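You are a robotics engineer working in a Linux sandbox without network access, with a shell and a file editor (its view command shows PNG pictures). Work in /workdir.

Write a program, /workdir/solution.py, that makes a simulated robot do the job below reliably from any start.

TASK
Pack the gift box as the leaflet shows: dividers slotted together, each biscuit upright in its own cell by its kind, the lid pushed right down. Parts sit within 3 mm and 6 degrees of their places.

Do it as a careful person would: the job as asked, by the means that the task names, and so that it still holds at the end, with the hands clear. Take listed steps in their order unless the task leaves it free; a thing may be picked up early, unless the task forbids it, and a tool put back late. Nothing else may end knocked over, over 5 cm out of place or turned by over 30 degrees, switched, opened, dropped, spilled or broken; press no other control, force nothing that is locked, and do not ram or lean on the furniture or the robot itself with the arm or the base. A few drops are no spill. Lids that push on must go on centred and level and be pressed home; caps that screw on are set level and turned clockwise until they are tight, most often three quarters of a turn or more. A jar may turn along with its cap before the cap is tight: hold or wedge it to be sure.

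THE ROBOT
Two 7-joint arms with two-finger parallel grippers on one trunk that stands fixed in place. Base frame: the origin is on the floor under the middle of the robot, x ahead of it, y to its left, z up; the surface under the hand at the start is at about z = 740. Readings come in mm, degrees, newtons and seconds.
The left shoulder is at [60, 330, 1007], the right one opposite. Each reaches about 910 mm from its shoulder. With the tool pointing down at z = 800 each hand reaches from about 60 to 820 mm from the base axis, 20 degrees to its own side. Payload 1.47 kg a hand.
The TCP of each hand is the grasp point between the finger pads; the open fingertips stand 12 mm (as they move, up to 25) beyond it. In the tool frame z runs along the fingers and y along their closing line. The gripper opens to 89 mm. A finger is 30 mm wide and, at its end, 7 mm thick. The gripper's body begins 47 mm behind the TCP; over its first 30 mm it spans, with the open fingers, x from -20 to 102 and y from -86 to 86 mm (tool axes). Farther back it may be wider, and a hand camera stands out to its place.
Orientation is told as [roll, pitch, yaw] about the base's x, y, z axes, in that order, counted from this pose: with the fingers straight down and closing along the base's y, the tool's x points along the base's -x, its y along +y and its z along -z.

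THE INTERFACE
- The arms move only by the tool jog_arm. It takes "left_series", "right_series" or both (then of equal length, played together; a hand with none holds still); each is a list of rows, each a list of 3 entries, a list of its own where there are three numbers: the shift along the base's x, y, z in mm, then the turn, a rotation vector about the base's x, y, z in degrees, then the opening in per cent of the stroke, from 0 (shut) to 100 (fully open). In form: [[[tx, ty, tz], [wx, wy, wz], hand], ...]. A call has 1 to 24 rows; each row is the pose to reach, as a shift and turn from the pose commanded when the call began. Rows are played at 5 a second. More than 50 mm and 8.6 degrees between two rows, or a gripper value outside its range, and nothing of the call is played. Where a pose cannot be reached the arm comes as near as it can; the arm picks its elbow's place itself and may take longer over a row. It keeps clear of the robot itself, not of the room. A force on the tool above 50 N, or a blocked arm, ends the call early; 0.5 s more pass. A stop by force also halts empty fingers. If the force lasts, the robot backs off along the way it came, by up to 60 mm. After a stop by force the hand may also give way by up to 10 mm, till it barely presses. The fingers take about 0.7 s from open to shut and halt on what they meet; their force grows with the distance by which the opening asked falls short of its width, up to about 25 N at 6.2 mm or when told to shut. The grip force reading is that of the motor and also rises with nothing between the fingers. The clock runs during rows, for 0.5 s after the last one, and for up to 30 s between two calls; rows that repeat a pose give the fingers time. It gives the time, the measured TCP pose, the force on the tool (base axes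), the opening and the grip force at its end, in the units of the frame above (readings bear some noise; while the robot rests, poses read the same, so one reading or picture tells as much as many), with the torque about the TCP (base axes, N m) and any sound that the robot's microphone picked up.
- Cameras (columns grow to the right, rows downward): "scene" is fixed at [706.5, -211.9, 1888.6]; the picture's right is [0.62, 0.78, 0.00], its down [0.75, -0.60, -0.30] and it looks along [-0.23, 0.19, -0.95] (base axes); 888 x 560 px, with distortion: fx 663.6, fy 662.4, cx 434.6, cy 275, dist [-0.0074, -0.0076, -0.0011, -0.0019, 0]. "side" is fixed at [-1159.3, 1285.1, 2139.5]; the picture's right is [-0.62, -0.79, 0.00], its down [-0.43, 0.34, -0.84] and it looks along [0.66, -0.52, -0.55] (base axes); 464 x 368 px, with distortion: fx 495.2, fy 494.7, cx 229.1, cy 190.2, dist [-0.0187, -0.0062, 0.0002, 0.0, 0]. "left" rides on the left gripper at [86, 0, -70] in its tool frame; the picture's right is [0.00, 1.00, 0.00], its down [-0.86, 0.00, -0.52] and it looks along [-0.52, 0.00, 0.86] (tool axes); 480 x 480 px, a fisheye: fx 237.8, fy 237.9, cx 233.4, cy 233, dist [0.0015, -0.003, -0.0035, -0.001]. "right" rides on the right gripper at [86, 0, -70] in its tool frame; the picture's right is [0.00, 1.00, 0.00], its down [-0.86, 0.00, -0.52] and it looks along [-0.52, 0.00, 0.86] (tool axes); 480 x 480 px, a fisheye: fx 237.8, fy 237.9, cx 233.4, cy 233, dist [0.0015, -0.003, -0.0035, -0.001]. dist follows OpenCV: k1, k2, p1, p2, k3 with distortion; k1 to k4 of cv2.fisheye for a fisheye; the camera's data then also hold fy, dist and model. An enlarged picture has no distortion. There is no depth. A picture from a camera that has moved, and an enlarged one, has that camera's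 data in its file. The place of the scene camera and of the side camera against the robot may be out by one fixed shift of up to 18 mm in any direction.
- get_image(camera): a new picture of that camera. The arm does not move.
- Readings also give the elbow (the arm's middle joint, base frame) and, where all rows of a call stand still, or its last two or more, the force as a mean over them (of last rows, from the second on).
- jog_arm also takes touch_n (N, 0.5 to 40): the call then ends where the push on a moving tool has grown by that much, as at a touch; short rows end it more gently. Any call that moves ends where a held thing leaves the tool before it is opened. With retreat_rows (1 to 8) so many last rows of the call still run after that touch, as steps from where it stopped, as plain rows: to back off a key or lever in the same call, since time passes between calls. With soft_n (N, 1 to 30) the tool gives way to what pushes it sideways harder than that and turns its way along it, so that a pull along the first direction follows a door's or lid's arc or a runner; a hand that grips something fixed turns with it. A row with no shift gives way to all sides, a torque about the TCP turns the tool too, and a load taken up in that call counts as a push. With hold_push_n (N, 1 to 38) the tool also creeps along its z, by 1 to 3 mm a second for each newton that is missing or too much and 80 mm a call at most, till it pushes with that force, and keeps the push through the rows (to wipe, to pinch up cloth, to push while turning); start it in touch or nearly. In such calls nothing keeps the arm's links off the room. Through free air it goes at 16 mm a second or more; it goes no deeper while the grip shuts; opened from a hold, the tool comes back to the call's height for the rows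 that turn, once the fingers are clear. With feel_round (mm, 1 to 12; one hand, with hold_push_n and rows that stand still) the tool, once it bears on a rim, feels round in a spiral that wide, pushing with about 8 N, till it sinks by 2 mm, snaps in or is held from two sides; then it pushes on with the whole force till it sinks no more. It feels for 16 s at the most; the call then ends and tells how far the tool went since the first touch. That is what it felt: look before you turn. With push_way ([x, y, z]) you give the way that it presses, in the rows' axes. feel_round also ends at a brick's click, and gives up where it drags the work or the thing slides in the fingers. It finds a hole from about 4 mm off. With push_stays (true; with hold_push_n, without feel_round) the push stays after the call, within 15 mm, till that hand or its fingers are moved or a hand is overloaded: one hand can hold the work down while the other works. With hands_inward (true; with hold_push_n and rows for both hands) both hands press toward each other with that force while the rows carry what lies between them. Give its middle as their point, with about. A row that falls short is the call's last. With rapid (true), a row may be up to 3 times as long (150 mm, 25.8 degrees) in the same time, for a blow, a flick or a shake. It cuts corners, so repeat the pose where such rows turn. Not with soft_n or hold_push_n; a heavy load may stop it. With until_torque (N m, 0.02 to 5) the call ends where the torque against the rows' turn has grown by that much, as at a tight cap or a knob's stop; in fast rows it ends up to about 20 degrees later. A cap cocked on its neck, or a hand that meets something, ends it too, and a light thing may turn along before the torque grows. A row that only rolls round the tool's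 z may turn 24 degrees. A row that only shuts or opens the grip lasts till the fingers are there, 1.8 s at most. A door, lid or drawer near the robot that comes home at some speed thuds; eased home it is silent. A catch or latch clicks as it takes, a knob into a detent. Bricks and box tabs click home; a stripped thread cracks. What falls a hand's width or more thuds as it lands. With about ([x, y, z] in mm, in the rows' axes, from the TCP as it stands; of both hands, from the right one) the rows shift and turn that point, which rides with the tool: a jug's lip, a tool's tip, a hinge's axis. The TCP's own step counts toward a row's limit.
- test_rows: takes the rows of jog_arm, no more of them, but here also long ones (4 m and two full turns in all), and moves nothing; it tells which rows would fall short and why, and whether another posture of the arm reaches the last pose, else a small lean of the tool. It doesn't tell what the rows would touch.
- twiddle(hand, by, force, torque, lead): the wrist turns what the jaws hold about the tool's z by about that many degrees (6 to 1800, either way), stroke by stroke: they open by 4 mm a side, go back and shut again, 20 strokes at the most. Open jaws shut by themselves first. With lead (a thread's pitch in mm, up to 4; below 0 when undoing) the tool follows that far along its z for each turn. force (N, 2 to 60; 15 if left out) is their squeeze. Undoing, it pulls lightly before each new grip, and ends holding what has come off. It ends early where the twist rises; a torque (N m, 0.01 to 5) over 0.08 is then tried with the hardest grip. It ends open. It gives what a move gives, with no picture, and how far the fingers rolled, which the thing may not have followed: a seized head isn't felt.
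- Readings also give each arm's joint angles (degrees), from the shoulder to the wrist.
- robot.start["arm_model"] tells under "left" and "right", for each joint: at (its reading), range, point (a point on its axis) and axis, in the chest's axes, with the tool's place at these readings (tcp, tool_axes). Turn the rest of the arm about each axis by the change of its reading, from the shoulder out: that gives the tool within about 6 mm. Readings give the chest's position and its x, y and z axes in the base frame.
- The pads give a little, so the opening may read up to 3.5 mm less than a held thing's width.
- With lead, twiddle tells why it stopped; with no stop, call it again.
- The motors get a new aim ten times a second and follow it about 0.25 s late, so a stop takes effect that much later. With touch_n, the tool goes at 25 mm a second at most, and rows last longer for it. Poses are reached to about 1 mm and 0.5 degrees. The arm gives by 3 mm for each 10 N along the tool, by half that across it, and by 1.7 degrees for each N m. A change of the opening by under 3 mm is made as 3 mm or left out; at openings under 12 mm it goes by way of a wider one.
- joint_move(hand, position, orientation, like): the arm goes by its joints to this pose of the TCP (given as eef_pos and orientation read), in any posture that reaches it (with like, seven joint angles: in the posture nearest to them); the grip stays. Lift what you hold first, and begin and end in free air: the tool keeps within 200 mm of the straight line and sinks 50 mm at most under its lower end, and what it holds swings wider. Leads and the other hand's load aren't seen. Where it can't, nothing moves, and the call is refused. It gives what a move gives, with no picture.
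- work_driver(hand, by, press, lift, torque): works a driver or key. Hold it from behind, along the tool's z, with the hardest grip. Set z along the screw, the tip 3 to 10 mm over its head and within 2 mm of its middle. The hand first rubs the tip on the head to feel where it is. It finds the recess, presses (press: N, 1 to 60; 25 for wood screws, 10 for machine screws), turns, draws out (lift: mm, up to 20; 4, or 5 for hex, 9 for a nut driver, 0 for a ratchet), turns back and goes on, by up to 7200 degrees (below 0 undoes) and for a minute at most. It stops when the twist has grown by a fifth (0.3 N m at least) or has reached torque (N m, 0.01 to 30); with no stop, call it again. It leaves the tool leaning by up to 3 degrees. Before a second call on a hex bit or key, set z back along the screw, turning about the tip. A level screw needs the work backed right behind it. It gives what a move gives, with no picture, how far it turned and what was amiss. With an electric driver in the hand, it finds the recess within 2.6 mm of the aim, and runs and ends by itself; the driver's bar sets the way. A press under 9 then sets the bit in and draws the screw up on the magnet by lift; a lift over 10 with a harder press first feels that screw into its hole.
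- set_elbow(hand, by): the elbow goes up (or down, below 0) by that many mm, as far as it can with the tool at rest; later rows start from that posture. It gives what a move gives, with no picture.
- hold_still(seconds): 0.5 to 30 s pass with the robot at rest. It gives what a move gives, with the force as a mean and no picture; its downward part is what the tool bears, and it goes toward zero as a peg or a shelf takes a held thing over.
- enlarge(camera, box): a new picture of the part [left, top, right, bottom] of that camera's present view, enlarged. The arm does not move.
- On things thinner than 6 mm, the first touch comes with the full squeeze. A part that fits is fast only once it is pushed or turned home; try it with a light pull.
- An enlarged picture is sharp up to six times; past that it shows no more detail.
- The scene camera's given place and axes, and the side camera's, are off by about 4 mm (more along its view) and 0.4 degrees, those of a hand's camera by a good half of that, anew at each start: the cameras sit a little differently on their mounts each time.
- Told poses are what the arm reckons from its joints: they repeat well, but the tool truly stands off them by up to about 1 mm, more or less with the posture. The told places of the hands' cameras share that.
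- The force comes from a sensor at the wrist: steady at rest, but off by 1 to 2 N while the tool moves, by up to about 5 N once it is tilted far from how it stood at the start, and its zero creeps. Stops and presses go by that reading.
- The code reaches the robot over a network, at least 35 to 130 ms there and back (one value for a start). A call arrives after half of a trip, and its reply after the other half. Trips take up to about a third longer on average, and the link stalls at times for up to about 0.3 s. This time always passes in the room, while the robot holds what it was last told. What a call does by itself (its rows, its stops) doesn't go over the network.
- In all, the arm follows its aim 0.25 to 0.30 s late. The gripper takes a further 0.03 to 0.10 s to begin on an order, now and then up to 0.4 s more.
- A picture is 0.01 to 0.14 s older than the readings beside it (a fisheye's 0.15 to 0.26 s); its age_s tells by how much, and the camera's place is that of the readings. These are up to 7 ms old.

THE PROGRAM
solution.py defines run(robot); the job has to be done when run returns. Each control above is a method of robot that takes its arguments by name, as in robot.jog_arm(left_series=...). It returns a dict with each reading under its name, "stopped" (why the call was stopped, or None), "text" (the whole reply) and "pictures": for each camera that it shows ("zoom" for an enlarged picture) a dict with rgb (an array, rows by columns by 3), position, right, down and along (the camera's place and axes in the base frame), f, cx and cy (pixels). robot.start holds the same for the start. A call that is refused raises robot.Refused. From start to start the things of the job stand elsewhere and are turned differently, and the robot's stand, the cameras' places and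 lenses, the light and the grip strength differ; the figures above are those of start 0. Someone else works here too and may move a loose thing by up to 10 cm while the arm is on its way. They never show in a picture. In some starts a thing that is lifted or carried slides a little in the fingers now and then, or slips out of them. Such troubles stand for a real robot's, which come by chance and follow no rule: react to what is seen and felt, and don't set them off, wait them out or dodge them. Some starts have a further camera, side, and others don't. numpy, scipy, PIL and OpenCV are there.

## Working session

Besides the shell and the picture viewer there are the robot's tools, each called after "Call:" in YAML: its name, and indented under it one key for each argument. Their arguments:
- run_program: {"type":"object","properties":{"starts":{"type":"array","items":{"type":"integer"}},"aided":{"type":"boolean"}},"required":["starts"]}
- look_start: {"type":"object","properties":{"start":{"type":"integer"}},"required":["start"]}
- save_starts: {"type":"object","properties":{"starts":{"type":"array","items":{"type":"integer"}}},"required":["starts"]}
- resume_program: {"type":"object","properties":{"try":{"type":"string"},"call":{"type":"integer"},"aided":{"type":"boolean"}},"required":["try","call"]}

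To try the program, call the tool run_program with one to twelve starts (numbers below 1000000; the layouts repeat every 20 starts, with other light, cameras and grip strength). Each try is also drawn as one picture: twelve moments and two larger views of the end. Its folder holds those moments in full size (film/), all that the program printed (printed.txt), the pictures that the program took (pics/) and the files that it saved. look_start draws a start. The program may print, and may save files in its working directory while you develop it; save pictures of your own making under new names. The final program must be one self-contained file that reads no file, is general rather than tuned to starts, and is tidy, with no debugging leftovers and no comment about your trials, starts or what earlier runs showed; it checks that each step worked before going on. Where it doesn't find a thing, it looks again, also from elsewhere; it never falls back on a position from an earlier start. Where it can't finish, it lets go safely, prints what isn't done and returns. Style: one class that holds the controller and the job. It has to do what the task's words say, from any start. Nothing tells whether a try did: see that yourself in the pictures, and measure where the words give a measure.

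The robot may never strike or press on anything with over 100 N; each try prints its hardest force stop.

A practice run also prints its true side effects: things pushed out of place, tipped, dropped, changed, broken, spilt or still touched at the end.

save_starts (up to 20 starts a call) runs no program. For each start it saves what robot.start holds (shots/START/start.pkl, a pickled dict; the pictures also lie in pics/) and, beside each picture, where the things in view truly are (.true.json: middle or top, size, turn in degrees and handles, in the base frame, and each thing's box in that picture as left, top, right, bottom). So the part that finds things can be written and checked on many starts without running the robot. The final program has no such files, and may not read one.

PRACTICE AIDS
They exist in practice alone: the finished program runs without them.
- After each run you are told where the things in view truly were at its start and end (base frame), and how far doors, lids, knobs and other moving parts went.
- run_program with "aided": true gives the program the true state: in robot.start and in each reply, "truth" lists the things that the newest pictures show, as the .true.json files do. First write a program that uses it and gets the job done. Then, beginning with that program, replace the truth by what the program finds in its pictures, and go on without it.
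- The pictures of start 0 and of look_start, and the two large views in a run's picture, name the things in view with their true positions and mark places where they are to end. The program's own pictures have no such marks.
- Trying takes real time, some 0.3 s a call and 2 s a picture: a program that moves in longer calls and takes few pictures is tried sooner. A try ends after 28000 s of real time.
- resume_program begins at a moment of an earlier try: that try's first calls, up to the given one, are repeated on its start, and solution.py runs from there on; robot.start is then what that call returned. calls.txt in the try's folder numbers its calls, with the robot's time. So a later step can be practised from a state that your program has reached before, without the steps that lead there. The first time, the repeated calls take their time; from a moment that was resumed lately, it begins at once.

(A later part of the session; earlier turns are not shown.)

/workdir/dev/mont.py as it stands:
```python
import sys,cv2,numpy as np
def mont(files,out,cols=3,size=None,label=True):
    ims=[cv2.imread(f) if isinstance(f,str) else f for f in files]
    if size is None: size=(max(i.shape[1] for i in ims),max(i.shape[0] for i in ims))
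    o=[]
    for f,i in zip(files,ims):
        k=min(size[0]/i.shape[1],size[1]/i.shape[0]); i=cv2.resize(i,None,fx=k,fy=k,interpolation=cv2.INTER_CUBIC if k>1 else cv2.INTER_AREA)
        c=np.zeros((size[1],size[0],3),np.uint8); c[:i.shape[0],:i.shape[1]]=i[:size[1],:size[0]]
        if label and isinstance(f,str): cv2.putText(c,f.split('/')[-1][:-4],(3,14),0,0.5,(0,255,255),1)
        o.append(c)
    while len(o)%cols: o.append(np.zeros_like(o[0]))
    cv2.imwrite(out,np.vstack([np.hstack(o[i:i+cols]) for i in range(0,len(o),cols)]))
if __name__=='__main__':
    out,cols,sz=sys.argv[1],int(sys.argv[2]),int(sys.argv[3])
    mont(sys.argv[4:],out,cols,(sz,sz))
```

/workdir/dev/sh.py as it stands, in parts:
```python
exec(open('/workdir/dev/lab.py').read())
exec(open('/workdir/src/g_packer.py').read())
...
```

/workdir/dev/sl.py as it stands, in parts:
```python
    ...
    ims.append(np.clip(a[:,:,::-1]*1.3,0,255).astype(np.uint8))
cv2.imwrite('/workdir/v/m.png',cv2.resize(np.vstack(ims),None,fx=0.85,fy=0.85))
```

Call:
run_program:
  starts: [300,301,302,303,304,305,306,307,308,309,310,311]
  aided: false

```text
start 300: the program ran to its end; ended at 710 s after 522 calls; force stops 0; side effects: none; picture: runs/032_start300/film.png
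truly, at the start (base frame, mm): gift box middle [531.0, 58.0, 761.0], turned 41.0 degrees; long divider middle [297.0, -251.0, 762.0], turned -90.0 degrees; long divider middle [328.0, -252.0, 762.0], turned -90.0 degrees; short divider middle [359.0, -252.0, 762.0], turned -90.0 degrees; short divider middle [390.0, -252.0, 762.0], turned -90.0 degrees; short divider middle [421.0, -252.0, 762.0], turned -90.0 degrees; chocolate sandwich biscuit middle [336.0, 472.0, 766.0], turned -41.0 degrees; vanilla sandwich biscuit middle [351.0, 364.0, 766.0], turned 112.0 degrees; pistachio sandwich biscuit middle [349.0, 279.0, 766.0], turned 135.0 degrees; chocolate sandwich biscuit middle [429.0, 447.0, 766.0], turned 158.0 degrees; vanilla sandwich biscuit middle [427.0, 362.0, 766.0], turned -179.0 degrees; pistachio sandwich biscuit middle [424.0, 245.0, 766.0], turned 53.0 degrees; pistachio sandwich biscuit middle [515.0, 246.0, 766.0], turned 170.0 degrees; vanilla sandwich biscuit middle [503.0, 360.0, 766.0], turned -110.0 degrees; chocolate sandwich biscuit middle [505.0, 445.0, 766.0], turned -87.0 degrees; pistachio sandwich biscuit middle [593.0, 270.0, 766.0], turned -37.0 degrees
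truly, at the end (base frame, mm): gift box middle [531.0, 59.0, 761.0], turned 41.0 degrees; long divider middle [547.0, 40.0, 756.0], turned -139.0 degrees; long divider middle [513.0, 79.0, 756.0], turned -139.0 degrees; short divider middle [491.0, 26.0, 756.0], turned -49.0 degrees; short divider middle [570.0, 93.0, 756.0], turned -49.0 degrees; short divider middle [530.0, 59.0, 756.0], turned -49.0 degrees; chocolate sandwich biscuit middle [506.0, -31.0, 760.0], turned -125.0 degrees; vanilla sandwich biscuit middle [515.0, 115.0, 760.0], turned 146.0 degrees; pistachio sandwich biscuit middle [511.0, 43.0, 760.0], turned 94.0 degrees; chocolate sandwich biscuit middle [437.0, 48.0, 760.0], turned 84.0 degrees; vanilla sandwich biscuit middle [472.0, 8.0, 760.0], turned 131.0 degrees; pistachio sandwich biscuit middle [584.0, 37.0, 760.0], turned 103.0 degrees; pistachio sandwich biscuit middle [476.0, 82.0, 760.0], turned -139.0 degrees; vanilla sandwich biscuit middle [590.0, 111.0, 760.0], turned -157.0 degrees; chocolate sandwich biscuit middle [554.0, 149.0, 760.0], turned -152.0 degrees; pistachio sandwich biscuit middle [550.0, 76.0, 760.0], turned -88.0 degrees

start 301: the program ran to its end; ended at 758 s after 521 calls; force stops 0; side effects: none; picture: runs/032_start301/film.png
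truly, at the start (base frame, mm): gift box middle [475.0, 105.0, 761.0], turned -92.0 degrees; long divider middle [238.0, -217.0, 762.0], turned -88.0 degrees; long divider middle [268.0, -216.0, 762.0], turned -88.0 degrees; short divider middle [299.0, -215.0, 762.0], turned -88.0 degrees; short divider middle [330.0, -214.0, 762.0], turned -88.0 degrees; short divider middle [361.0, -213.0, 762.0], turned -88.0 degrees; chocolate sandwich biscuit middle [254.0, 506.0, 766.0], turned -38.0 degrees; vanilla sandwich biscuit middle [254.0, 404.0, 766.0], turned 59.0 degrees; pistachio sandwich biscuit middle [288.0, 300.0, 766.0], turned 138.0 degrees; chocolate sandwich biscuit middle [354.0, 508.0, 766.0], turned 61.0 degrees; vanilla sandwich biscuit middle [327.0, 377.0, 766.0], turned 125.0 degrees; pistachio sandwich biscuit middle [364.0, 302.0, 766.0], turned -153.0 degrees; pistachio sandwich biscuit middle [440.0, 305.0, 766.0], turned -130.0 degrees; vanilla sandwich biscuit middle [437.0, 390.0, 766.0], turned -107.0 degrees; chocolate sandwich biscuit middle [456.0, 496.0, 766.0], turned -67.0 degrees; pistachio sandwich biscuit middle [537.0, 283.0, 766.0], turned 117.0 degrees
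truly, at the end (base frame, mm): gift box middle [477.0, 106.0, 761.0], turned -93.0 degrees; long divider middle [503.0, 105.0, 756.0], turned -93.0 degrees; long divider middle [451.0, 107.0, 756.0], turned -92.0 degrees; short divider middle [474.0, 54.0, 756.0], turned -3.0 degrees; short divider middle [478.0, 158.0, 756.0], turned -2.0 degrees; short divider middle [477.0, 106.0, 756.0], turned -3.0 degrees; chocolate sandwich biscuit middle [423.0, 31.0, 760.0], turned -104.0 degrees; vanilla sandwich biscuit middle [426.0, 134.0, 760.0], turned -65.0 degrees; pistachio sandwich biscuit middle [476.0, 81.0, 760.0], turned 144.0 degrees; chocolate sandwich biscuit middle [524.0, 27.0, 760.0], turned -31.0 degrees; vanilla sandwich biscuit middle [474.0, 29.0, 760.0], turned 109.0 degrees; pistachio sandwich biscuit middle [477.0, 132.0, 760.0], turned -157.0 degrees; pistachio sandwich biscuit middle [423.0, 83.0, 760.0], turned 133.0 degrees; vanilla sandwich biscuit middle [481.0, 184.0, 760.0], turned -119.0 degrees; chocolate sandwich biscuit middle [531.0, 182.0, 760.0], turned -89.0 degrees; pistachio sandwich biscuit middle [529.0, 129.0, 760.0], turned -157.0 degrees

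start 302: the program ran to its end; ended at 739 s after 551 calls; force stops 0; side effects: none; picture: runs/032_start302/film.png
truly, at the start (base frame, mm): gift box middle [475.0, 91.0, 761.0], turned 177.0 degrees; long divider middle [299.0, -234.0, 762.0], turned -86.0 degrees; long divider middle [330.0, -232.0, 762.0], turned -86.0 degrees; short divider middle [361.0, -230.0, 762.0], turned -86.0 degrees; short divider middle [392.0, -228.0, 762.0], turned -86.0 degrees; short divider middle [423.0, -226.0, 762.0], turned -86.0 degrees; chocolate sandwich biscuit middle [285.0, 474.0, 762.0], turned -82.0 degrees; vanilla sandwich biscuit middle [350.0, 385.0, 766.0], turned 112.0 degrees; pistachio sandwich biscuit middle [323.0, 249.0, 766.0], turned -153.0 degrees; chocolate sandwich biscuit middle [408.0, 477.0, 766.0], turned -62.0 degrees; vanilla sandwich biscuit middle [426.0, 384.0, 766.0], turned -179.0 degrees; pistachio sandwich biscuit middle [427.0, 256.0, 766.0], turned 151.0 degrees; pistachio sandwich biscuit middle [501.0, 298.0, 766.0], turned -133.0 degrees; vanilla sandwich biscuit middle [502.0, 383.0, 766.0], turned -110.0 degrees; chocolate sandwich biscuit middle [503.0, 468.0, 766.0], turned -87.0 degrees; pistachio sandwich biscuit middle [609.0, 328.0, 766.0], turned -90.0 degrees
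truly, at the end (base frame, mm): gift box middle [477.0, 94.0, 761.0], turned 178.0 degrees; long divider middle [478.0, 121.0, 756.0], turned -2.0 degrees; long divider middle [476.0, 69.0, 756.0], turned -2.0 degrees; short divider middle [530.0, 93.0, 756.0], turned -92.0 degrees; short divider middle [425.0, 96.0, 756.0], turned -92.0 degrees; short divider middle [477.0, 95.0, 756.0], turned -92.0 degrees; chocolate sandwich biscuit middle [556.0, 143.0, 760.0], turned -85.0 degrees; vanilla sandwich biscuit middle [505.0, 146.0, 760.0], turned 86.0 degrees; pistachio sandwich biscuit middle [451.0, 96.0, 760.0], turned -138.0 degrees; chocolate sandwich biscuit middle [401.0, 148.0, 760.0], turned -72.0 degrees; vanilla sandwich biscuit middle [448.0, 44.0, 760.0], turned 161.0 degrees; pistachio sandwich biscuit middle [501.0, 42.0, 760.0], turned 164.0 degrees; pistachio sandwich biscuit middle [453.0, 148.0, 760.0], turned -140.0 degrees; vanilla sandwich biscuit middle [399.0, 98.0, 760.0], turned 149.0 degrees; chocolate sandwich biscuit middle [398.0, 46.0, 760.0], turned -140.0 degrees; pistachio sandwich biscuit middle [504.0, 94.0, 760.0], turned -77.0 degrees

start 303: the program ran to its end; ended at 830 s after 615 calls; force stops 0; side effects: none; picture: runs/032_start303/film.png
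truly, at the start (base frame, mm): gift box middle [484.0, -52.0, 761.0], turned -3.0 degrees; long divider middle [252.0, -340.0, 762.0], turned -91.0 degrees; long divider middle [283.0, -341.0, 762.0], turned -91.0 degrees; short divider middle [314.0, -341.0, 762.0], turned -91.0 degrees; short divider middle [345.0, -342.0, 762.0], turned -91.0 degrees; short divider middle [376.0, -342.0, 762.0], turned -91.0 degrees; chocolate sandwich biscuit middle [286.0, 309.0, 766.0], turned 88.0 degrees; vanilla sandwich biscuit middle [261.0, 248.0, 766.0], turned -81.0 degrees; pistachio sandwich biscuit middle [256.0, 94.0, 766.0], turned -38.0 degrees; chocolate sandwich biscuit middle [381.0, 307.0, 766.0], turned 149.0 degrees; vanilla sandwich biscuit middle [361.0, 237.0, 766.0], turned 177.0 degrees; pistachio sandwich biscuit middle [356.0, 136.0, 766.0], turned -157.0 degrees; pistachio sandwich biscuit middle [432.0, 133.0, 766.0], turned -134.0 degrees; vanilla sandwich biscuit middle [435.0, 218.0, 766.0], turned -111.0 degrees; chocolate sandwich biscuit middle [486.0, 350.0, 766.0], turned 73.0 degrees; pistachio sandwich biscuit middle [525.0, 121.0, 766.0], turned -132.0 degrees
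truly, at the end (base frame, mm): gift box middle [484.0, -55.0, 761.0], turned -3.0 degrees; long divider middle [486.0, -28.0, 756.0], turned 177.0 degrees; long divider middle [484.0, -80.0, 756.0], turned -3.0 degrees; short divider middle [537.0, -57.0, 756.0], turned -92.0 degrees; short divider middle [433.0, -52.0, 756.0], turned -93.0 degrees; short divider middle [485.0, -54.0, 756.0], turned -93.0 degrees; chocolate sandwich biscuit middle [564.0, -7.0, 760.0], turned 82.0 degrees; vanilla sandwich biscuit middle [513.0, -5.0, 760.0], turned -50.0 degrees; pistachio sandwich biscuit middle [510.0, -56.0, 760.0], turned -1.0 degrees; chocolate sandwich biscuit middle [560.0, -110.0, 760.0], turned 144.0 degrees; vanilla sandwich biscuit middle [456.0, -104.0, 760.0], turned -170.0 degrees; pistachio sandwich biscuit middle [459.0, -54.0, 760.0], turned -138.0 degrees; pistachio sandwich biscuit middle [507.0, -108.0, 760.0], turned -107.0 degrees; vanilla sandwich biscuit middle [406.0, -51.0, 760.0], turned 174.0 degrees; chocolate sandwich biscuit middle [409.0, 2.0, 760.0], turned 78.0 degrees; pistachio sandwich biscuit middle [461.0, -1.0, 760.0], turned -113.0 degrees

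start 304: the program ran to its end; ended at 717 s after 518 calls; force stops 0; side effects: none; picture: runs/032_start304/film.png
truly, at the start (base frame, mm): gift box middle [452.0, 55.0, 761.0], turned -101.0 degrees; long divider middle [305.0, -240.0, 762.0], turned -90.0 degrees; long divider middle [336.0, -240.0, 762.0], turned -90.0 degrees; short divider middle [367.0, -240.0, 762.0], turned -90.0 degrees; short divider middle [398.0, -240.0, 762.0], turned -90.0 degrees; short divider middle [429.0, -240.0, 762.0], turned -90.0 degrees; chocolate sandwich biscuit middle [296.0, 421.0, 766.0], turned 87.0 degrees; vanilla sandwich biscuit middle [346.0, 333.0, 766.0], turned 74.0 degrees; pistachio sandwich biscuit middle [304.0, 207.0, 766.0], turned 28.0 degrees; chocolate sandwich biscuit middle [406.0, 443.0, 766.0], turned -36.0 degrees; vanilla sandwich biscuit middle [413.0, 340.0, 766.0], turned -179.0 degrees; pistachio sandwich biscuit middle [421.0, 274.0, 766.0], turned -12.0 degrees; pistachio sandwich biscuit middle [487.0, 253.0, 766.0], turned -133.0 degrees; vanilla sandwich biscuit middle [489.0, 338.0, 766.0], turned -110.0 degrees; chocolate sandwich biscuit middle [488.0, 466.0, 766.0], turned 34.0 degrees; pistachio sandwich biscuit middle [589.0, 264.0, 766.0], turned 101.0 degrees
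truly, at the end (base frame, mm): gift box middle [453.0, 56.0, 761.0], turned -101.0 degrees; long divider middle [478.0, 52.0, 756.0], turned -101.0 degrees; long divider middle [427.0, 61.0, 756.0], turned -101.0 degrees; short divider middle [443.0, 5.0, 756.0], turned -10.0 degrees; short divider middle [462.0, 108.0, 756.0], turned -10.0 degrees; short divider middle [452.0, 57.0, 756.0], turned -10.0 degrees; chocolate sandwich biscuit middle [387.0, -10.0, 760.0], turned 45.0 degrees; vanilla sandwich biscuit middle [406.0, 90.0, 760.0], turned 144.0 degrees; pistachio sandwich biscuit middle [447.0, 30.0, 760.0], turned 47.0 degrees; chocolate sandwich biscuit middle [517.0, 124.0, 760.0], turned -66.0 degrees; vanilla sandwich biscuit middle [438.0, -20.0, 760.0], turned 125.0 degrees; pistachio sandwich biscuit middle [508.0, 72.0, 760.0], turned 75.0 degrees; pistachio sandwich biscuit middle [396.0, 40.0, 760.0], turned -75.0 degrees; vanilla sandwich biscuit middle [467.0, 134.0, 760.0], turned -119.0 degrees; chocolate sandwich biscuit middle [489.0, -29.0, 760.0], turned 8.0 degrees; pistachio sandwich biscuit middle [458.0, 82.0, 760.0], turned 96.0 degrees

start 305: the program ran to its end; ended at 731 s after 534 calls; force stops 0; side effects: none; picture: runs/032_start305/film.png
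truly, at the start (base frame, mm): gift box middle [512.0, 45.0, 761.0], turned -81.0 degrees; long divider middle [290.0, -265.0, 762.0], turned -86.0 degrees; long divider middle [320.0, -263.0, 762.0], turned -86.0 degrees; short divider middle [351.0, -261.0, 762.0], turned -86.0 degrees; short divider middle [382.0, -259.0, 762.0], turned -86.0 degrees; short divider middle [413.0, -257.0, 762.0], turned -86.0 degrees; chocolate sandwich biscuit middle [356.0, 442.0, 766.0], turned -129.0 degrees; vanilla sandwich biscuit middle [332.0, 372.0, 766.0], turned -113.0 degrees; pistachio sandwich biscuit middle [338.0, 254.0, 766.0], turned -15.0 degrees; chocolate sandwich biscuit middle [427.0, 425.0, 766.0], turned 159.0 degrees; vanilla sandwich biscuit middle [427.0, 340.0, 766.0], turned -178.0 degrees; pistachio sandwich biscuit middle [427.0, 255.0, 766.0], turned -155.0 degrees; pistachio sandwich biscuit middle [503.0, 255.0, 766.0], turned -132.0 degrees; vanilla sandwich biscuit middle [503.0, 340.0, 766.0], turned -109.0 degrees; chocolate sandwich biscuit middle [535.0, 455.0, 766.0], turned 13.0 degrees; pistachio sandwich biscuit middle [570.0, 204.0, 766.0], turned 1.0 degrees
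truly, at the end (base frame, mm): gift box middle [514.0, 44.0, 761.0], turned -80.0 degrees; long divider middle [540.0, 50.0, 756.0], turned -80.0 degrees; long divider middle [489.0, 40.0, 756.0], turned -80.0 degrees; short divider middle [524.0, -5.0, 756.0], turned 10.0 degrees; short divider middle [505.0, 96.0, 756.0], turned 10.0 degrees; short divider middle [514.0, 45.0, 756.0], turned 10.0 degrees; chocolate sandwich biscuit middle [551.0, 130.0, 760.0], turned -139.0 degrees; vanilla sandwich biscuit middle [570.0, 28.0, 760.0], turned 144.0 degrees; pistachio sandwich biscuit middle [519.0, 18.0, 760.0], turned 3.0 degrees; chocolate sandwich biscuit middle [449.0, 112.0, 760.0], turned 142.0 degrees; vanilla sandwich biscuit middle [528.0, -31.0, 760.0], turned -164.0 degrees; pistachio sandwich biscuit middle [561.0, 78.0, 760.0], turned 136.0 degrees; pistachio sandwich biscuit middle [468.0, 9.0, 760.0], turned 158.0 degrees; vanilla sandwich biscuit middle [500.0, 122.0, 760.0], turned -96.0 degrees; chocolate sandwich biscuit middle [579.0, -23.0, 760.0], turned -47.0 degrees; pistachio sandwich biscuit middle [510.0, 69.0, 760.0], turned 27.0 degrees

start 306: the program ran to its end; ended at 814 s after 542 calls; force stops 0; side effects: none; picture: runs/032_start306/film.png
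truly, at the start (base frame, mm): gift box middle [503.0, 29.0, 761.0], turned -178.0 degrees; long divider middle [353.0, -212.0, 762.0], turned -92.0 degrees; long divider middle [384.0, -213.0, 762.0], turned -92.0 degrees; short divider middle [415.0, -214.0, 762.0], turned -92.0 degrees; short divider middle [446.0, -215.0, 762.0], turned -92.0 degrees; short divider middle [477.0, -216.0, 762.0], turned -92.0 degrees; chocolate sandwich biscuit middle [349.0, 418.0, 766.0], turned -82.0 degrees; vanilla sandwich biscuit middle [417.0, 322.0, 766.0], turned 85.0 degrees; pistachio sandwich biscuit middle [392.0, 140.0, 756.0], turned -139.0 degrees; chocolate sandwich biscuit middle [474.0, 406.0, 766.0], turned -76.0 degrees; vanilla sandwich biscuit middle [477.0, 340.0, 766.0], turned -178.0 degrees; pistachio sandwich biscuit middle [476.0, 239.0, 766.0], turned -117.0 degrees; pistachio sandwich biscuit middle [543.0, 232.0, 766.0], turned -99.0 degrees; vanilla sandwich biscuit middle [556.0, 314.0, 766.0], turned 48.0 degrees; chocolate sandwich biscuit middle [547.0, 451.0, 766.0], turned -173.0 degrees; pistachio sandwich biscuit middle [647.0, 138.0, 756.0], turned 68.0 degrees
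truly, at the end (base frame, mm): gift box middle [507.0, 31.0, 761.0], turned -178.0 degrees; long divider middle [508.0, 5.0, 756.0], turned 2.0 degrees; long divider middle [506.0, 57.0, 756.0], turned 2.0 degrees; short divider middle [507.0, 31.0, 756.0], turned -88.0 degrees; short divider middle [560.0, 32.0, 756.0], turned -88.0 degrees; short divider middle [455.0, 29.0, 756.0], turned -88.0 degrees; chocolate sandwich biscuit middle [587.0, -19.0, 760.0], turned -108.0 degrees; vanilla sandwich biscuit middle [585.0, 33.0, 760.0], turned 38.0 degrees; pistachio sandwich biscuit middle [533.0, 32.0, 760.0], turned 136.0 degrees; chocolate sandwich biscuit middle [584.0, 85.0, 760.0], turned -83.0 degrees; vanilla sandwich biscuit middle [430.0, 27.0, 760.0], turned 94.0 degrees; pistachio sandwich biscuit middle [480.0, 81.0, 760.0], turned -55.0 degrees; pistachio sandwich biscuit middle [535.0, -21.0, 760.0], turned -88.0 degrees; vanilla sandwich biscuit middle [531.0, 85.0, 760.0], turned 46.0 degrees; chocolate sandwich biscuit middle [428.0, 80.0, 760.0], turned 163.0 degrees; pistachio sandwich biscuit middle [481.0, 31.0, 760.0], turned -132.0 degrees

start 307: the program ran to its end; ended at 769 s after 569 calls; force stops 0; side effects: none; picture: runs/032_start307/film.png
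truly, at the start (base frame, mm): gift box middle [506.0, 16.0, 761.0], turned -157.0 degrees; long divider middle [307.0, -261.0, 762.0], turned -91.0 degrees; long divider middle [338.0, -261.0, 762.0], turned -91.0 degrees; short divider middle [369.0, -261.0, 762.0], turned -91.0 degrees; short divider middle [400.0, -262.0, 762.0], turned -91.0 degrees; short divider middle [431.0, -262.0, 762.0], turned -91.0 degrees; chocolate sandwich biscuit middle [303.0, 386.0, 766.0], turned -114.0 degrees; vanilla sandwich biscuit middle [347.0, 301.0, 766.0], turned 32.0 degrees; pistachio sandwich biscuit middle [351.0, 205.0, 766.0], turned 136.0 degrees; chocolate sandwich biscuit middle [437.0, 406.0, 766.0], turned -126.0 degrees; vanilla sandwich biscuit middle [427.0, 290.0, 766.0], turned -178.0 degrees; pistachio sandwich biscuit middle [427.0, 205.0, 766.0], turned -155.0 degrees; pistachio sandwich biscuit middle [503.0, 205.0, 766.0], turned -132.0 degrees; vanilla sandwich biscuit middle [503.0, 290.0, 766.0], turned -109.0 degrees; chocolate sandwich biscuit middle [503.0, 375.0, 766.0], turned -86.0 degrees; pistachio sandwich biscuit middle [609.0, 191.0, 766.0], turned -56.0 degrees
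truly, at the end (base frame, mm): gift box middle [508.0, 15.0, 761.0], turned -157.0 degrees; long divider middle [518.0, -8.0, 756.0], turned -157.0 degrees; long divider middle [498.0, 39.0, 756.0], turned -156.0 degrees; short divider middle [555.0, 37.0, 756.0], turned -66.0 degrees; short divider middle [508.0, 15.0, 756.0], turned -67.0 degrees; short divider middle [461.0, -5.0, 756.0], turned -67.0 degrees; chocolate sandwich biscuit middle [456.0, -64.0, 760.0], turned 158.0 degrees; vanilla sandwich biscuit middle [510.0, 73.0, 760.0], turned 69.0 degrees; pistachio sandwich biscuit middle [531.0, 26.0, 760.0], turned 90.0 degrees; chocolate sandwich biscuit middle [599.0, -2.0, 760.0], turned 159.0 degrees; vanilla sandwich biscuit middle [435.0, -15.0, 760.0], turned 129.0 degrees; pistachio sandwich biscuit middle [552.0, -22.0, 760.0], turned -112.0 degrees; pistachio sandwich biscuit middle [463.0, 53.0, 760.0], turned -100.0 degrees; vanilla sandwich biscuit middle [579.0, 47.0, 760.0], turned -172.0 degrees; chocolate sandwich biscuit middle [557.0, 93.0, 760.0], turned -92.0 degrees; pistachio sandwich biscuit middle [483.0, 5.0, 760.0], turned -111.0 degrees

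start 308: the program ran to its end; ended at 913 s after 645 calls; force stops 0; side effects: none; picture: runs/032_start308/film.png
truly, at the start (base frame, mm): gift box middle [430.0, 90.0, 761.0], turned -91.0 degrees; long divider middle [245.0, -223.0, 762.0], turned -92.0 degrees; long divider middle [276.0, -224.0, 762.0], turned -92.0 degrees; short divider middle [307.0, -226.0, 762.0], turned -92.0 degrees; short divider middle [338.0, -227.0, 762.0], turned -92.0 degrees; short divider middle [369.0, -228.0, 762.0], turned -92.0 degrees; chocolate sandwich biscuit middle [291.0, 512.0, 766.0], turned 67.0 degrees; vanilla sandwich biscuit middle [300.0, 404.0, 766.0], turned -25.0 degrees; pistachio sandwich biscuit middle [279.0, 272.0, 766.0], turned 162.0 degrees; chocolate sandwich biscuit middle [373.0, 507.0, 766.0], turned 82.0 degrees; vanilla sandwich biscuit middle [377.0, 390.0, 766.0], turned -178.0 degrees; pistachio sandwich biscuit middle [378.0, 254.0, 766.0], turned 64.0 degrees; pistachio sandwich biscuit middle [446.0, 289.0, 766.0], turned 1.0 degrees; vanilla sandwich biscuit middle [453.0, 390.0, 766.0], turned -109.0 degrees; chocolate sandwich biscuit middle [467.0, 508.0, 766.0], turned -149.0 degrees; pistachio sandwich biscuit middle [529.0, 305.0, 766.0], turned -63.0 degrees
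truly, at the end (base frame, mm): gift box middle [428.0, 90.0, 761.0], turned -91.0 degrees; long divider middle [454.0, 90.0, 756.0], turned -91.0 degrees; long divider middle [402.0, 91.0, 756.0], turned -91.0 degrees; short divider middle [428.0, 39.0, 756.0], turned -1.0 degrees; short divider middle [429.0, 143.0, 756.0], turned -1.0 degrees; short divider middle [428.0, 91.0, 756.0], turned -1.0 degrees; chocolate sandwich biscuit middle [478.0, 12.0, 760.0], turned 12.0 degrees; vanilla sandwich biscuit middle [376.0, 117.0, 760.0], turned -145.0 degrees; pistachio sandwich biscuit middle [428.0, 64.0, 760.0], turned 104.0 degrees; chocolate sandwich biscuit middle [375.0, 13.0, 760.0], turned 46.0 degrees; vanilla sandwich biscuit middle [427.0, 13.0, 760.0], turned 165.0 degrees; pistachio sandwich biscuit middle [428.0, 116.0, 760.0], turned 10.0 degrees; pistachio sandwich biscuit middle [376.0, 65.0, 760.0], turned -78.0 degrees; vanilla sandwich biscuit middle [430.0, 169.0, 760.0], turned -120.0 degrees; chocolate sandwich biscuit middle [377.0, 169.0, 760.0], turned -165.0 degrees; pistachio sandwich biscuit middle [481.0, 115.0, 760.0], turned -160.0 degrees
Not done: lid (the lid is not to be seen).

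start 309: the program ran to its end; ended at 829 s after 597 calls; force stops 0; side effects: none; picture: runs/032_start309/film.png
truly, at the start (base frame, mm): gift box middle [572.0, 84.0, 761.0], turned -92.0 degrees; long divider middle [405.0, -190.0, 762.0], turned -90.0 degrees; long divider middle [436.0, -190.0, 762.0], turned -90.0 degrees; short divider middle [467.0, -190.0, 762.0], turned -90.0 degrees; short divider middle [498.0, -190.0, 762.0], turned -90.0 degrees; short divider middle [529.0, -190.0, 762.0], turned -90.0 degrees; chocolate sandwich biscuit middle [431.0, 482.0, 766.0], turned 100.0 degrees; vanilla sandwich biscuit middle [444.0, 395.0, 766.0], turned 111.0 degrees; pistachio sandwich biscuit middle [442.0, 243.0, 762.0], turned 8.0 degrees; chocolate sandwich biscuit middle [524.0, 477.0, 766.0], turned 157.0 degrees; vanilla sandwich biscuit middle [520.0, 392.0, 766.0], turned 180.0 degrees; pistachio sandwich biscuit middle [517.0, 307.0, 766.0], turned -157.0 degrees; pistachio sandwich biscuit middle [592.0, 277.0, 766.0], turned -73.0 degrees; vanilla sandwich biscuit middle [596.0, 389.0, 766.0], turned -111.0 degrees; chocolate sandwich biscuit middle [594.0, 515.0, 766.0], turned 158.0 degrees; pistachio sandwich biscuit middle [671.0, 253.0, 766.0], turned 70.0 degrees
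truly, at the end (base frame, mm): gift box middle [574.0, 85.0, 761.0], turned -91.0 degrees; long divider middle [599.0, 85.0, 756.0], turned -91.0 degrees; long divider middle [547.0, 86.0, 756.0], turned -91.0 degrees; short divider middle [574.0, 85.0, 756.0], turned -1.0 degrees; short divider middle [574.0, 137.0, 756.0], turned -1.0 degrees; short divider middle [573.0, 34.0, 756.0], turned -1.0 degrees; chocolate sandwich biscuit middle [519.0, 9.0, 760.0], turned 73.0 degrees; vanilla sandwich biscuit middle [574.0, 163.0, 760.0], turned 102.0 degrees; pistachio sandwich biscuit middle [573.0, 60.0, 760.0], turned 50.0 degrees; chocolate sandwich biscuit middle [523.0, 164.0, 760.0], turned 130.0 degrees; vanilla sandwich biscuit middle [571.0, 8.0, 760.0], turned 177.0 degrees; pistachio sandwich biscuit middle [520.0, 60.0, 760.0], turned 107.0 degrees; pistachio sandwich biscuit middle [626.0, 110.0, 760.0], turned 11.0 degrees; vanilla sandwich biscuit middle [521.0, 112.0, 760.0], turned -34.0 degrees; chocolate sandwich biscuit middle [623.0, 6.0, 760.0], turned 85.0 degrees; pistachio sandwich biscuit middle [574.0, 111.0, 760.0], turned 73.0 degrees

start 310: the program ran to its end; ended at 727 s after 537 calls; force stops 0; side effects: none; picture: runs/032_start310/film.png
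truly, at the start (base frame, mm): gift box middle [581.0, -1.0, 761.0], turned -91.0 degrees; long divider middle [400.0, -296.0, 762.0], turned -90.0 degrees; long divider middle [431.0, -296.0, 762.0], turned -90.0 degrees; short divider middle [462.0, -296.0, 762.0], turned -90.0 degrees; short divider middle [493.0, -296.0, 762.0], turned -90.0 degrees; short divider middle [524.0, -297.0, 762.0], turned -90.0 degrees; chocolate sandwich biscuit middle [451.0, 375.0, 766.0], turned 90.0 degrees; vanilla sandwich biscuit middle [451.0, 290.0, 766.0], turned 113.0 degrees; pistachio sandwich biscuit middle [429.0, 169.0, 766.0], turned -143.0 degrees; chocolate sandwich biscuit middle [537.0, 365.0, 766.0], turned 177.0 degrees; vanilla sandwich biscuit middle [530.0, 270.0, 766.0], turned -110.0 degrees; pistachio sandwich biscuit middle [525.0, 160.0, 766.0], turned 137.0 degrees; pistachio sandwich biscuit middle [597.0, 159.0, 766.0], turned 8.0 degrees; vanilla sandwich biscuit middle [603.0, 290.0, 766.0], turned -109.0 degrees; chocolate sandwich biscuit middle [597.0, 422.0, 766.0], turned 2.0 degrees; pistachio sandwich biscuit middle [705.0, 136.0, 761.0], turned 101.0 degrees
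truly, at the end (base frame, mm): gift box middle [581.0, 0.0, 761.0], turned -91.0 degrees; long divider middle [555.0, 0.0, 756.0], turned -91.0 degrees; long divider middle [607.0, 0.0, 756.0], turned -91.0 degrees; short divider middle [581.0, 0.0, 756.0], turned -1.0 degrees; short divider middle [582.0, 52.0, 756.0], turned -1.0 degrees; short divider middle [580.0, -52.0, 756.0], turned 1.0 degrees; chocolate sandwich biscuit middle [530.0, 78.0, 760.0], turned 70.0 degrees; vanilla sandwich biscuit middle [582.0, 79.0, 760.0], turned 108.0 degrees; pistachio sandwich biscuit middle [528.0, -24.0, 760.0], turned 154.0 degrees; chocolate sandwich biscuit middle [634.0, 76.0, 760.0], turned 162.0 degrees; vanilla sandwich biscuit middle [580.0, -78.0, 760.0], turned -108.0 degrees; pistachio sandwich biscuit middle [634.0, 25.0, 760.0], turned 84.0 degrees; pistachio sandwich biscuit middle [582.0, 25.0, 760.0], turned 11.0 degrees; vanilla sandwich biscuit middle [530.0, 27.0, 760.0], turned 165.0 degrees; chocolate sandwich biscuit middle [528.0, -78.0, 760.0], turned -15.0 degrees; pistachio sandwich biscuit middle [581.0, -26.0, 760.0], turned 116.0 degrees

start 311: the program ran to its end; ended at 763 s after 526 calls; force stops 0; side effects: none; picture: runs/032_start311/film.png
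truly, at the start (base frame, mm): gift box middle [535.0, 14.0, 761.0], turned -95.0 degrees; long divider middle [286.0, -272.0, 762.0], turned -93.0 degrees; long divider middle [317.0, -273.0, 762.0], turned -93.0 degrees; short divider middle [348.0, -275.0, 762.0], turned -93.0 degrees; short divider middle [379.0, -277.0, 762.0], turned -93.0 degrees; short divider middle [410.0, -278.0, 762.0], turned -93.0 degrees; chocolate sandwich biscuit middle [310.0, 393.0, 766.0], turned -76.0 degrees; vanilla sandwich biscuit middle [351.0, 290.0, 766.0], turned 113.0 degrees; pistachio sandwich biscuit middle [326.0, 192.0, 766.0], turned 134.0 degrees; chocolate sandwich biscuit middle [437.0, 369.0, 766.0], turned -83.0 degrees; vanilla sandwich biscuit middle [427.0, 290.0, 766.0], turned -178.0 degrees; pistachio sandwich biscuit middle [427.0, 205.0, 766.0], turned -155.0 degrees; pistachio sandwich biscuit middle [503.0, 205.0, 766.0], turned -132.0 degrees; vanilla sandwich biscuit middle [503.0, 290.0, 766.0], turned -109.0 degrees; chocolate sandwich biscuit middle [503.0, 375.0, 766.0], turned -86.0 degrees; pistachio sandwich biscuit middle [596.0, 169.0, 766.0], turned 3.0 degrees
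truly, at the end (base frame, mm): gift box middle [537.0, 13.0, 761.0], turned -95.0 degrees; long divider middle [563.0, 11.0, 756.0], turned -95.0 degrees; long divider middle [511.0, 15.0, 756.0], turned -95.0 degrees; short divider middle [533.0, -39.0, 756.0], turned -5.0 degrees; short divider middle [542.0, 65.0, 756.0], turned -5.0 degrees; short divider middle [537.0, 13.0, 756.0], turned -5.0 degrees; chocolate sandwich biscuit middle [479.0, -59.0, 760.0], turned -90.0 degrees; vanilla sandwich biscuit middle [588.0, -17.0, 760.0], turned 29.0 degrees; pistachio sandwich biscuit middle [534.0, -14.0, 760.0], turned 162.0 degrees; chocolate sandwich biscuit middle [492.0, 95.0, 760.0], turned -147.0 degrees; vanilla sandwich biscuit middle [531.0, -64.0, 760.0], turned -169.0 degrees; pistachio sandwich biscuit middle [590.0, 34.0, 760.0], turned -50.0 degrees; pistachio sandwich biscuit middle [483.0, -8.0, 760.0], turned 155.0 degrees; vanilla sandwich biscuit middle [544.0, 92.0, 760.0], turned -109.0 degrees; chocolate sandwich biscuit middle [596.0, 86.0, 760.0], turned -106.0 degrees; pistachio sandwich biscuit middle [540.0, 39.0, 760.0], turned 12.0 degrees
```

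```bash
cd /workdir; cat > dev/judge.py <<'EOF'
# offsets of the true end places from the leaflet's places, in the true box's frame
import sys, numpy as np
C={'c':[(78,52),(78,-52),(-78,52),(-78,-52)],'v':[(78,0),(-78,0),(26,52),(-26,-52)],'p':[(-26,52),(26,-52),(26,0),(-26,0)],'L':[(0,26),(0,-26)],'S':[(0,0),(52,0),(-52,0)]}
K='LLSSScvpcvppvcp'
for line in sys.stdin:
    w=line.split()
    if not w: continue
    n=np.array(w[1:],float); b,yaw,P=n[:2],n[2],n[3:].reshape(-1,2); out=[]
    for y in yaw+np.linspace(-.5,.5,11):
        a=np.radians(y); Q=(P-b)@np.array([[np.cos(a),-np.sin(a)],[np.sin(a),np.cos(a)]])
        out.append(np.array([min(np.hypot(*(q-c)) for c in C[k]) for q,k in zip(Q,K)]))
    e=min(out,key=lambda e:(e**2).sum())
    print(w[0],'dividers max %.1f'%e[:5].max(),'biscuits',' '.join('%.1f'%x for x in sorted(e[5:])[::-1][:3]),'n',len(e))
EOF
python3 dev/judge.py <<'EOF'
300 531 59 41 547 40 513 79 491 26 570 93 530 59 506 -31 515 115 511 43 437 48 472 8 584 37 476 82 590 111 554 149 550 76
301 477 106 -93 503 105 451 107 474 54 478 158 477 106 423 31 426 134 476 81 524 27 474 29 477 132 423 83 481 184 531 182 529 129
302 477 94 178 478 121 476 69 530 93 425 96 477 95 556 143 505 146 451 96 401 148 448 44 501 42 453 148 399 98 398 46 504 94
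303 484 -55 -3 486 -28 484 -80 537 -57 433 -52 485 -54 564 -7 513 -5 510 -56 560 -110 456 -104 459 -54 507 -108 406 -51 409 2 461 -1
304 453 56 -101 478 52 427 61 443 5 462 108 452 57 387 -10 406 90 447 30 517 124 438 -20 508 72 396 40 467 134 489 -29 458 82
305 514 44 -80 540 50 489 40 524 -5 505 96 514 45 551 130 570 28 519 18 449 112 528 -31 561 78 468 9 500 122 579 -23 510 69
306 507 31 -178 508 5 506 57 507 31 560 32 455 29 587 -19 585 33 533 32 584 85 430 27 480 81 535 -21 531 85 428 80 481 31
307 508 15 -157 518 -8 498 39 555 37 508 15 461 -5 456 -64 510 73 531 26 599 -2 435 -15 552 -22 463 53 579 47 557 93 483 5
308 428 90 -91 454 90 402 91 428 39 429 143 428 91 478 12 376 117 428 64 375 13 427 13 428 116 376 65 430 169 377 169 481 115
309 574 85 -91 599 85 547 86 574 85 574 137 573 34 519 9 574 163 573 60 523 164 571 8 520 60 626 110 521 112 623 6 574 111
310 581 0 -91 555 0 607 0 581 0 582 52 580 -52 530 78 582 79 528 -24 634 76 580 -78 634 25 582 25 530 27 528 -78 581 -26
311 537 13 -95 563 11 511 15 533 -39 542 65 537 13 479 -59 588 -17 534 -14 492 95 531 -64 590 34 483 -8 544 92 596 86 540 39
EOF
cat > dev/last.py <<'EOF'
# montage of the last hand pictures of a run: last.py RUN_start count | last.py RUN (the last one of each)
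import sys,glob,cv2,numpy as np
sys.path.insert(0,'/workdir/dev')
from mont import mont
def lab(im,t): cv2.putText(im,t,(3,15),0,0.55,(0,255,255),2); return im
if '_' in sys.argv[1]:
    fs=sorted(glob.glob(f'/workdir/runs/{sys.argv[1]}/pics/*.png'),key=lambda f:int(f.split('/')[-1].split('_')[0]))
    a=int(sys.argv[2]); b=int(sys.argv[3]) if len(sys.argv)>3 else 0
    fs=fs[len(fs)-a:len(fs)-b]
else:
    k=int(sys.argv[2]) if len(sys.argv)>2 else 2
    fs=[sorted(glob.glob(r+'/pics/*.png'),key=lambda f:int(f.split('/')[-1].split('_')[0]))[-k] for r in sorted(glob.glob(f'/workdir/runs/{sys.argv[1]}_*'))]
mont([lab(cv2.imread(f)[:380],f.split('start')[1].replace('/pics/',' ')[:-4]) for f in fs],'/workdir/v/m.png',4,None)
EOF
python3 dev/last.py 032_start308 16
```

```text
300 dividers max 1.3 biscuits 1.8 1.5 1.5 n 15
301 dividers max 1.3 biscuits 2.0 1.5 1.4 n 15
302 dividers max 1.4 biscuits 1.4 1.4 1.3 n 15
303 dividers max 1.6 biscuits 1.7 1.2 1.1 n 15
304 dividers max 1.4 biscuits 1.6 1.5 1.4 n 15
305 dividers max 2.3 biscuits 1.7 1.3 1.0 n 15
306 dividers max 1.2 biscuits 1.8 1.3 1.3 n 15
307 dividers max 1.4 biscuits 2.0 1.8 1.3 n 15
308 dividers max 1.3 biscuits 1.3 1.1 1.0 n 15
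309 dividers max 1.2 biscuits 1.8 1.6 1.6 n 15
310 dividers max 0.4 biscuits 1.3 1.2 1.2 n 15
311 dividers max 0.6 biscuits 1.5 1.3 1.3 n 15
```

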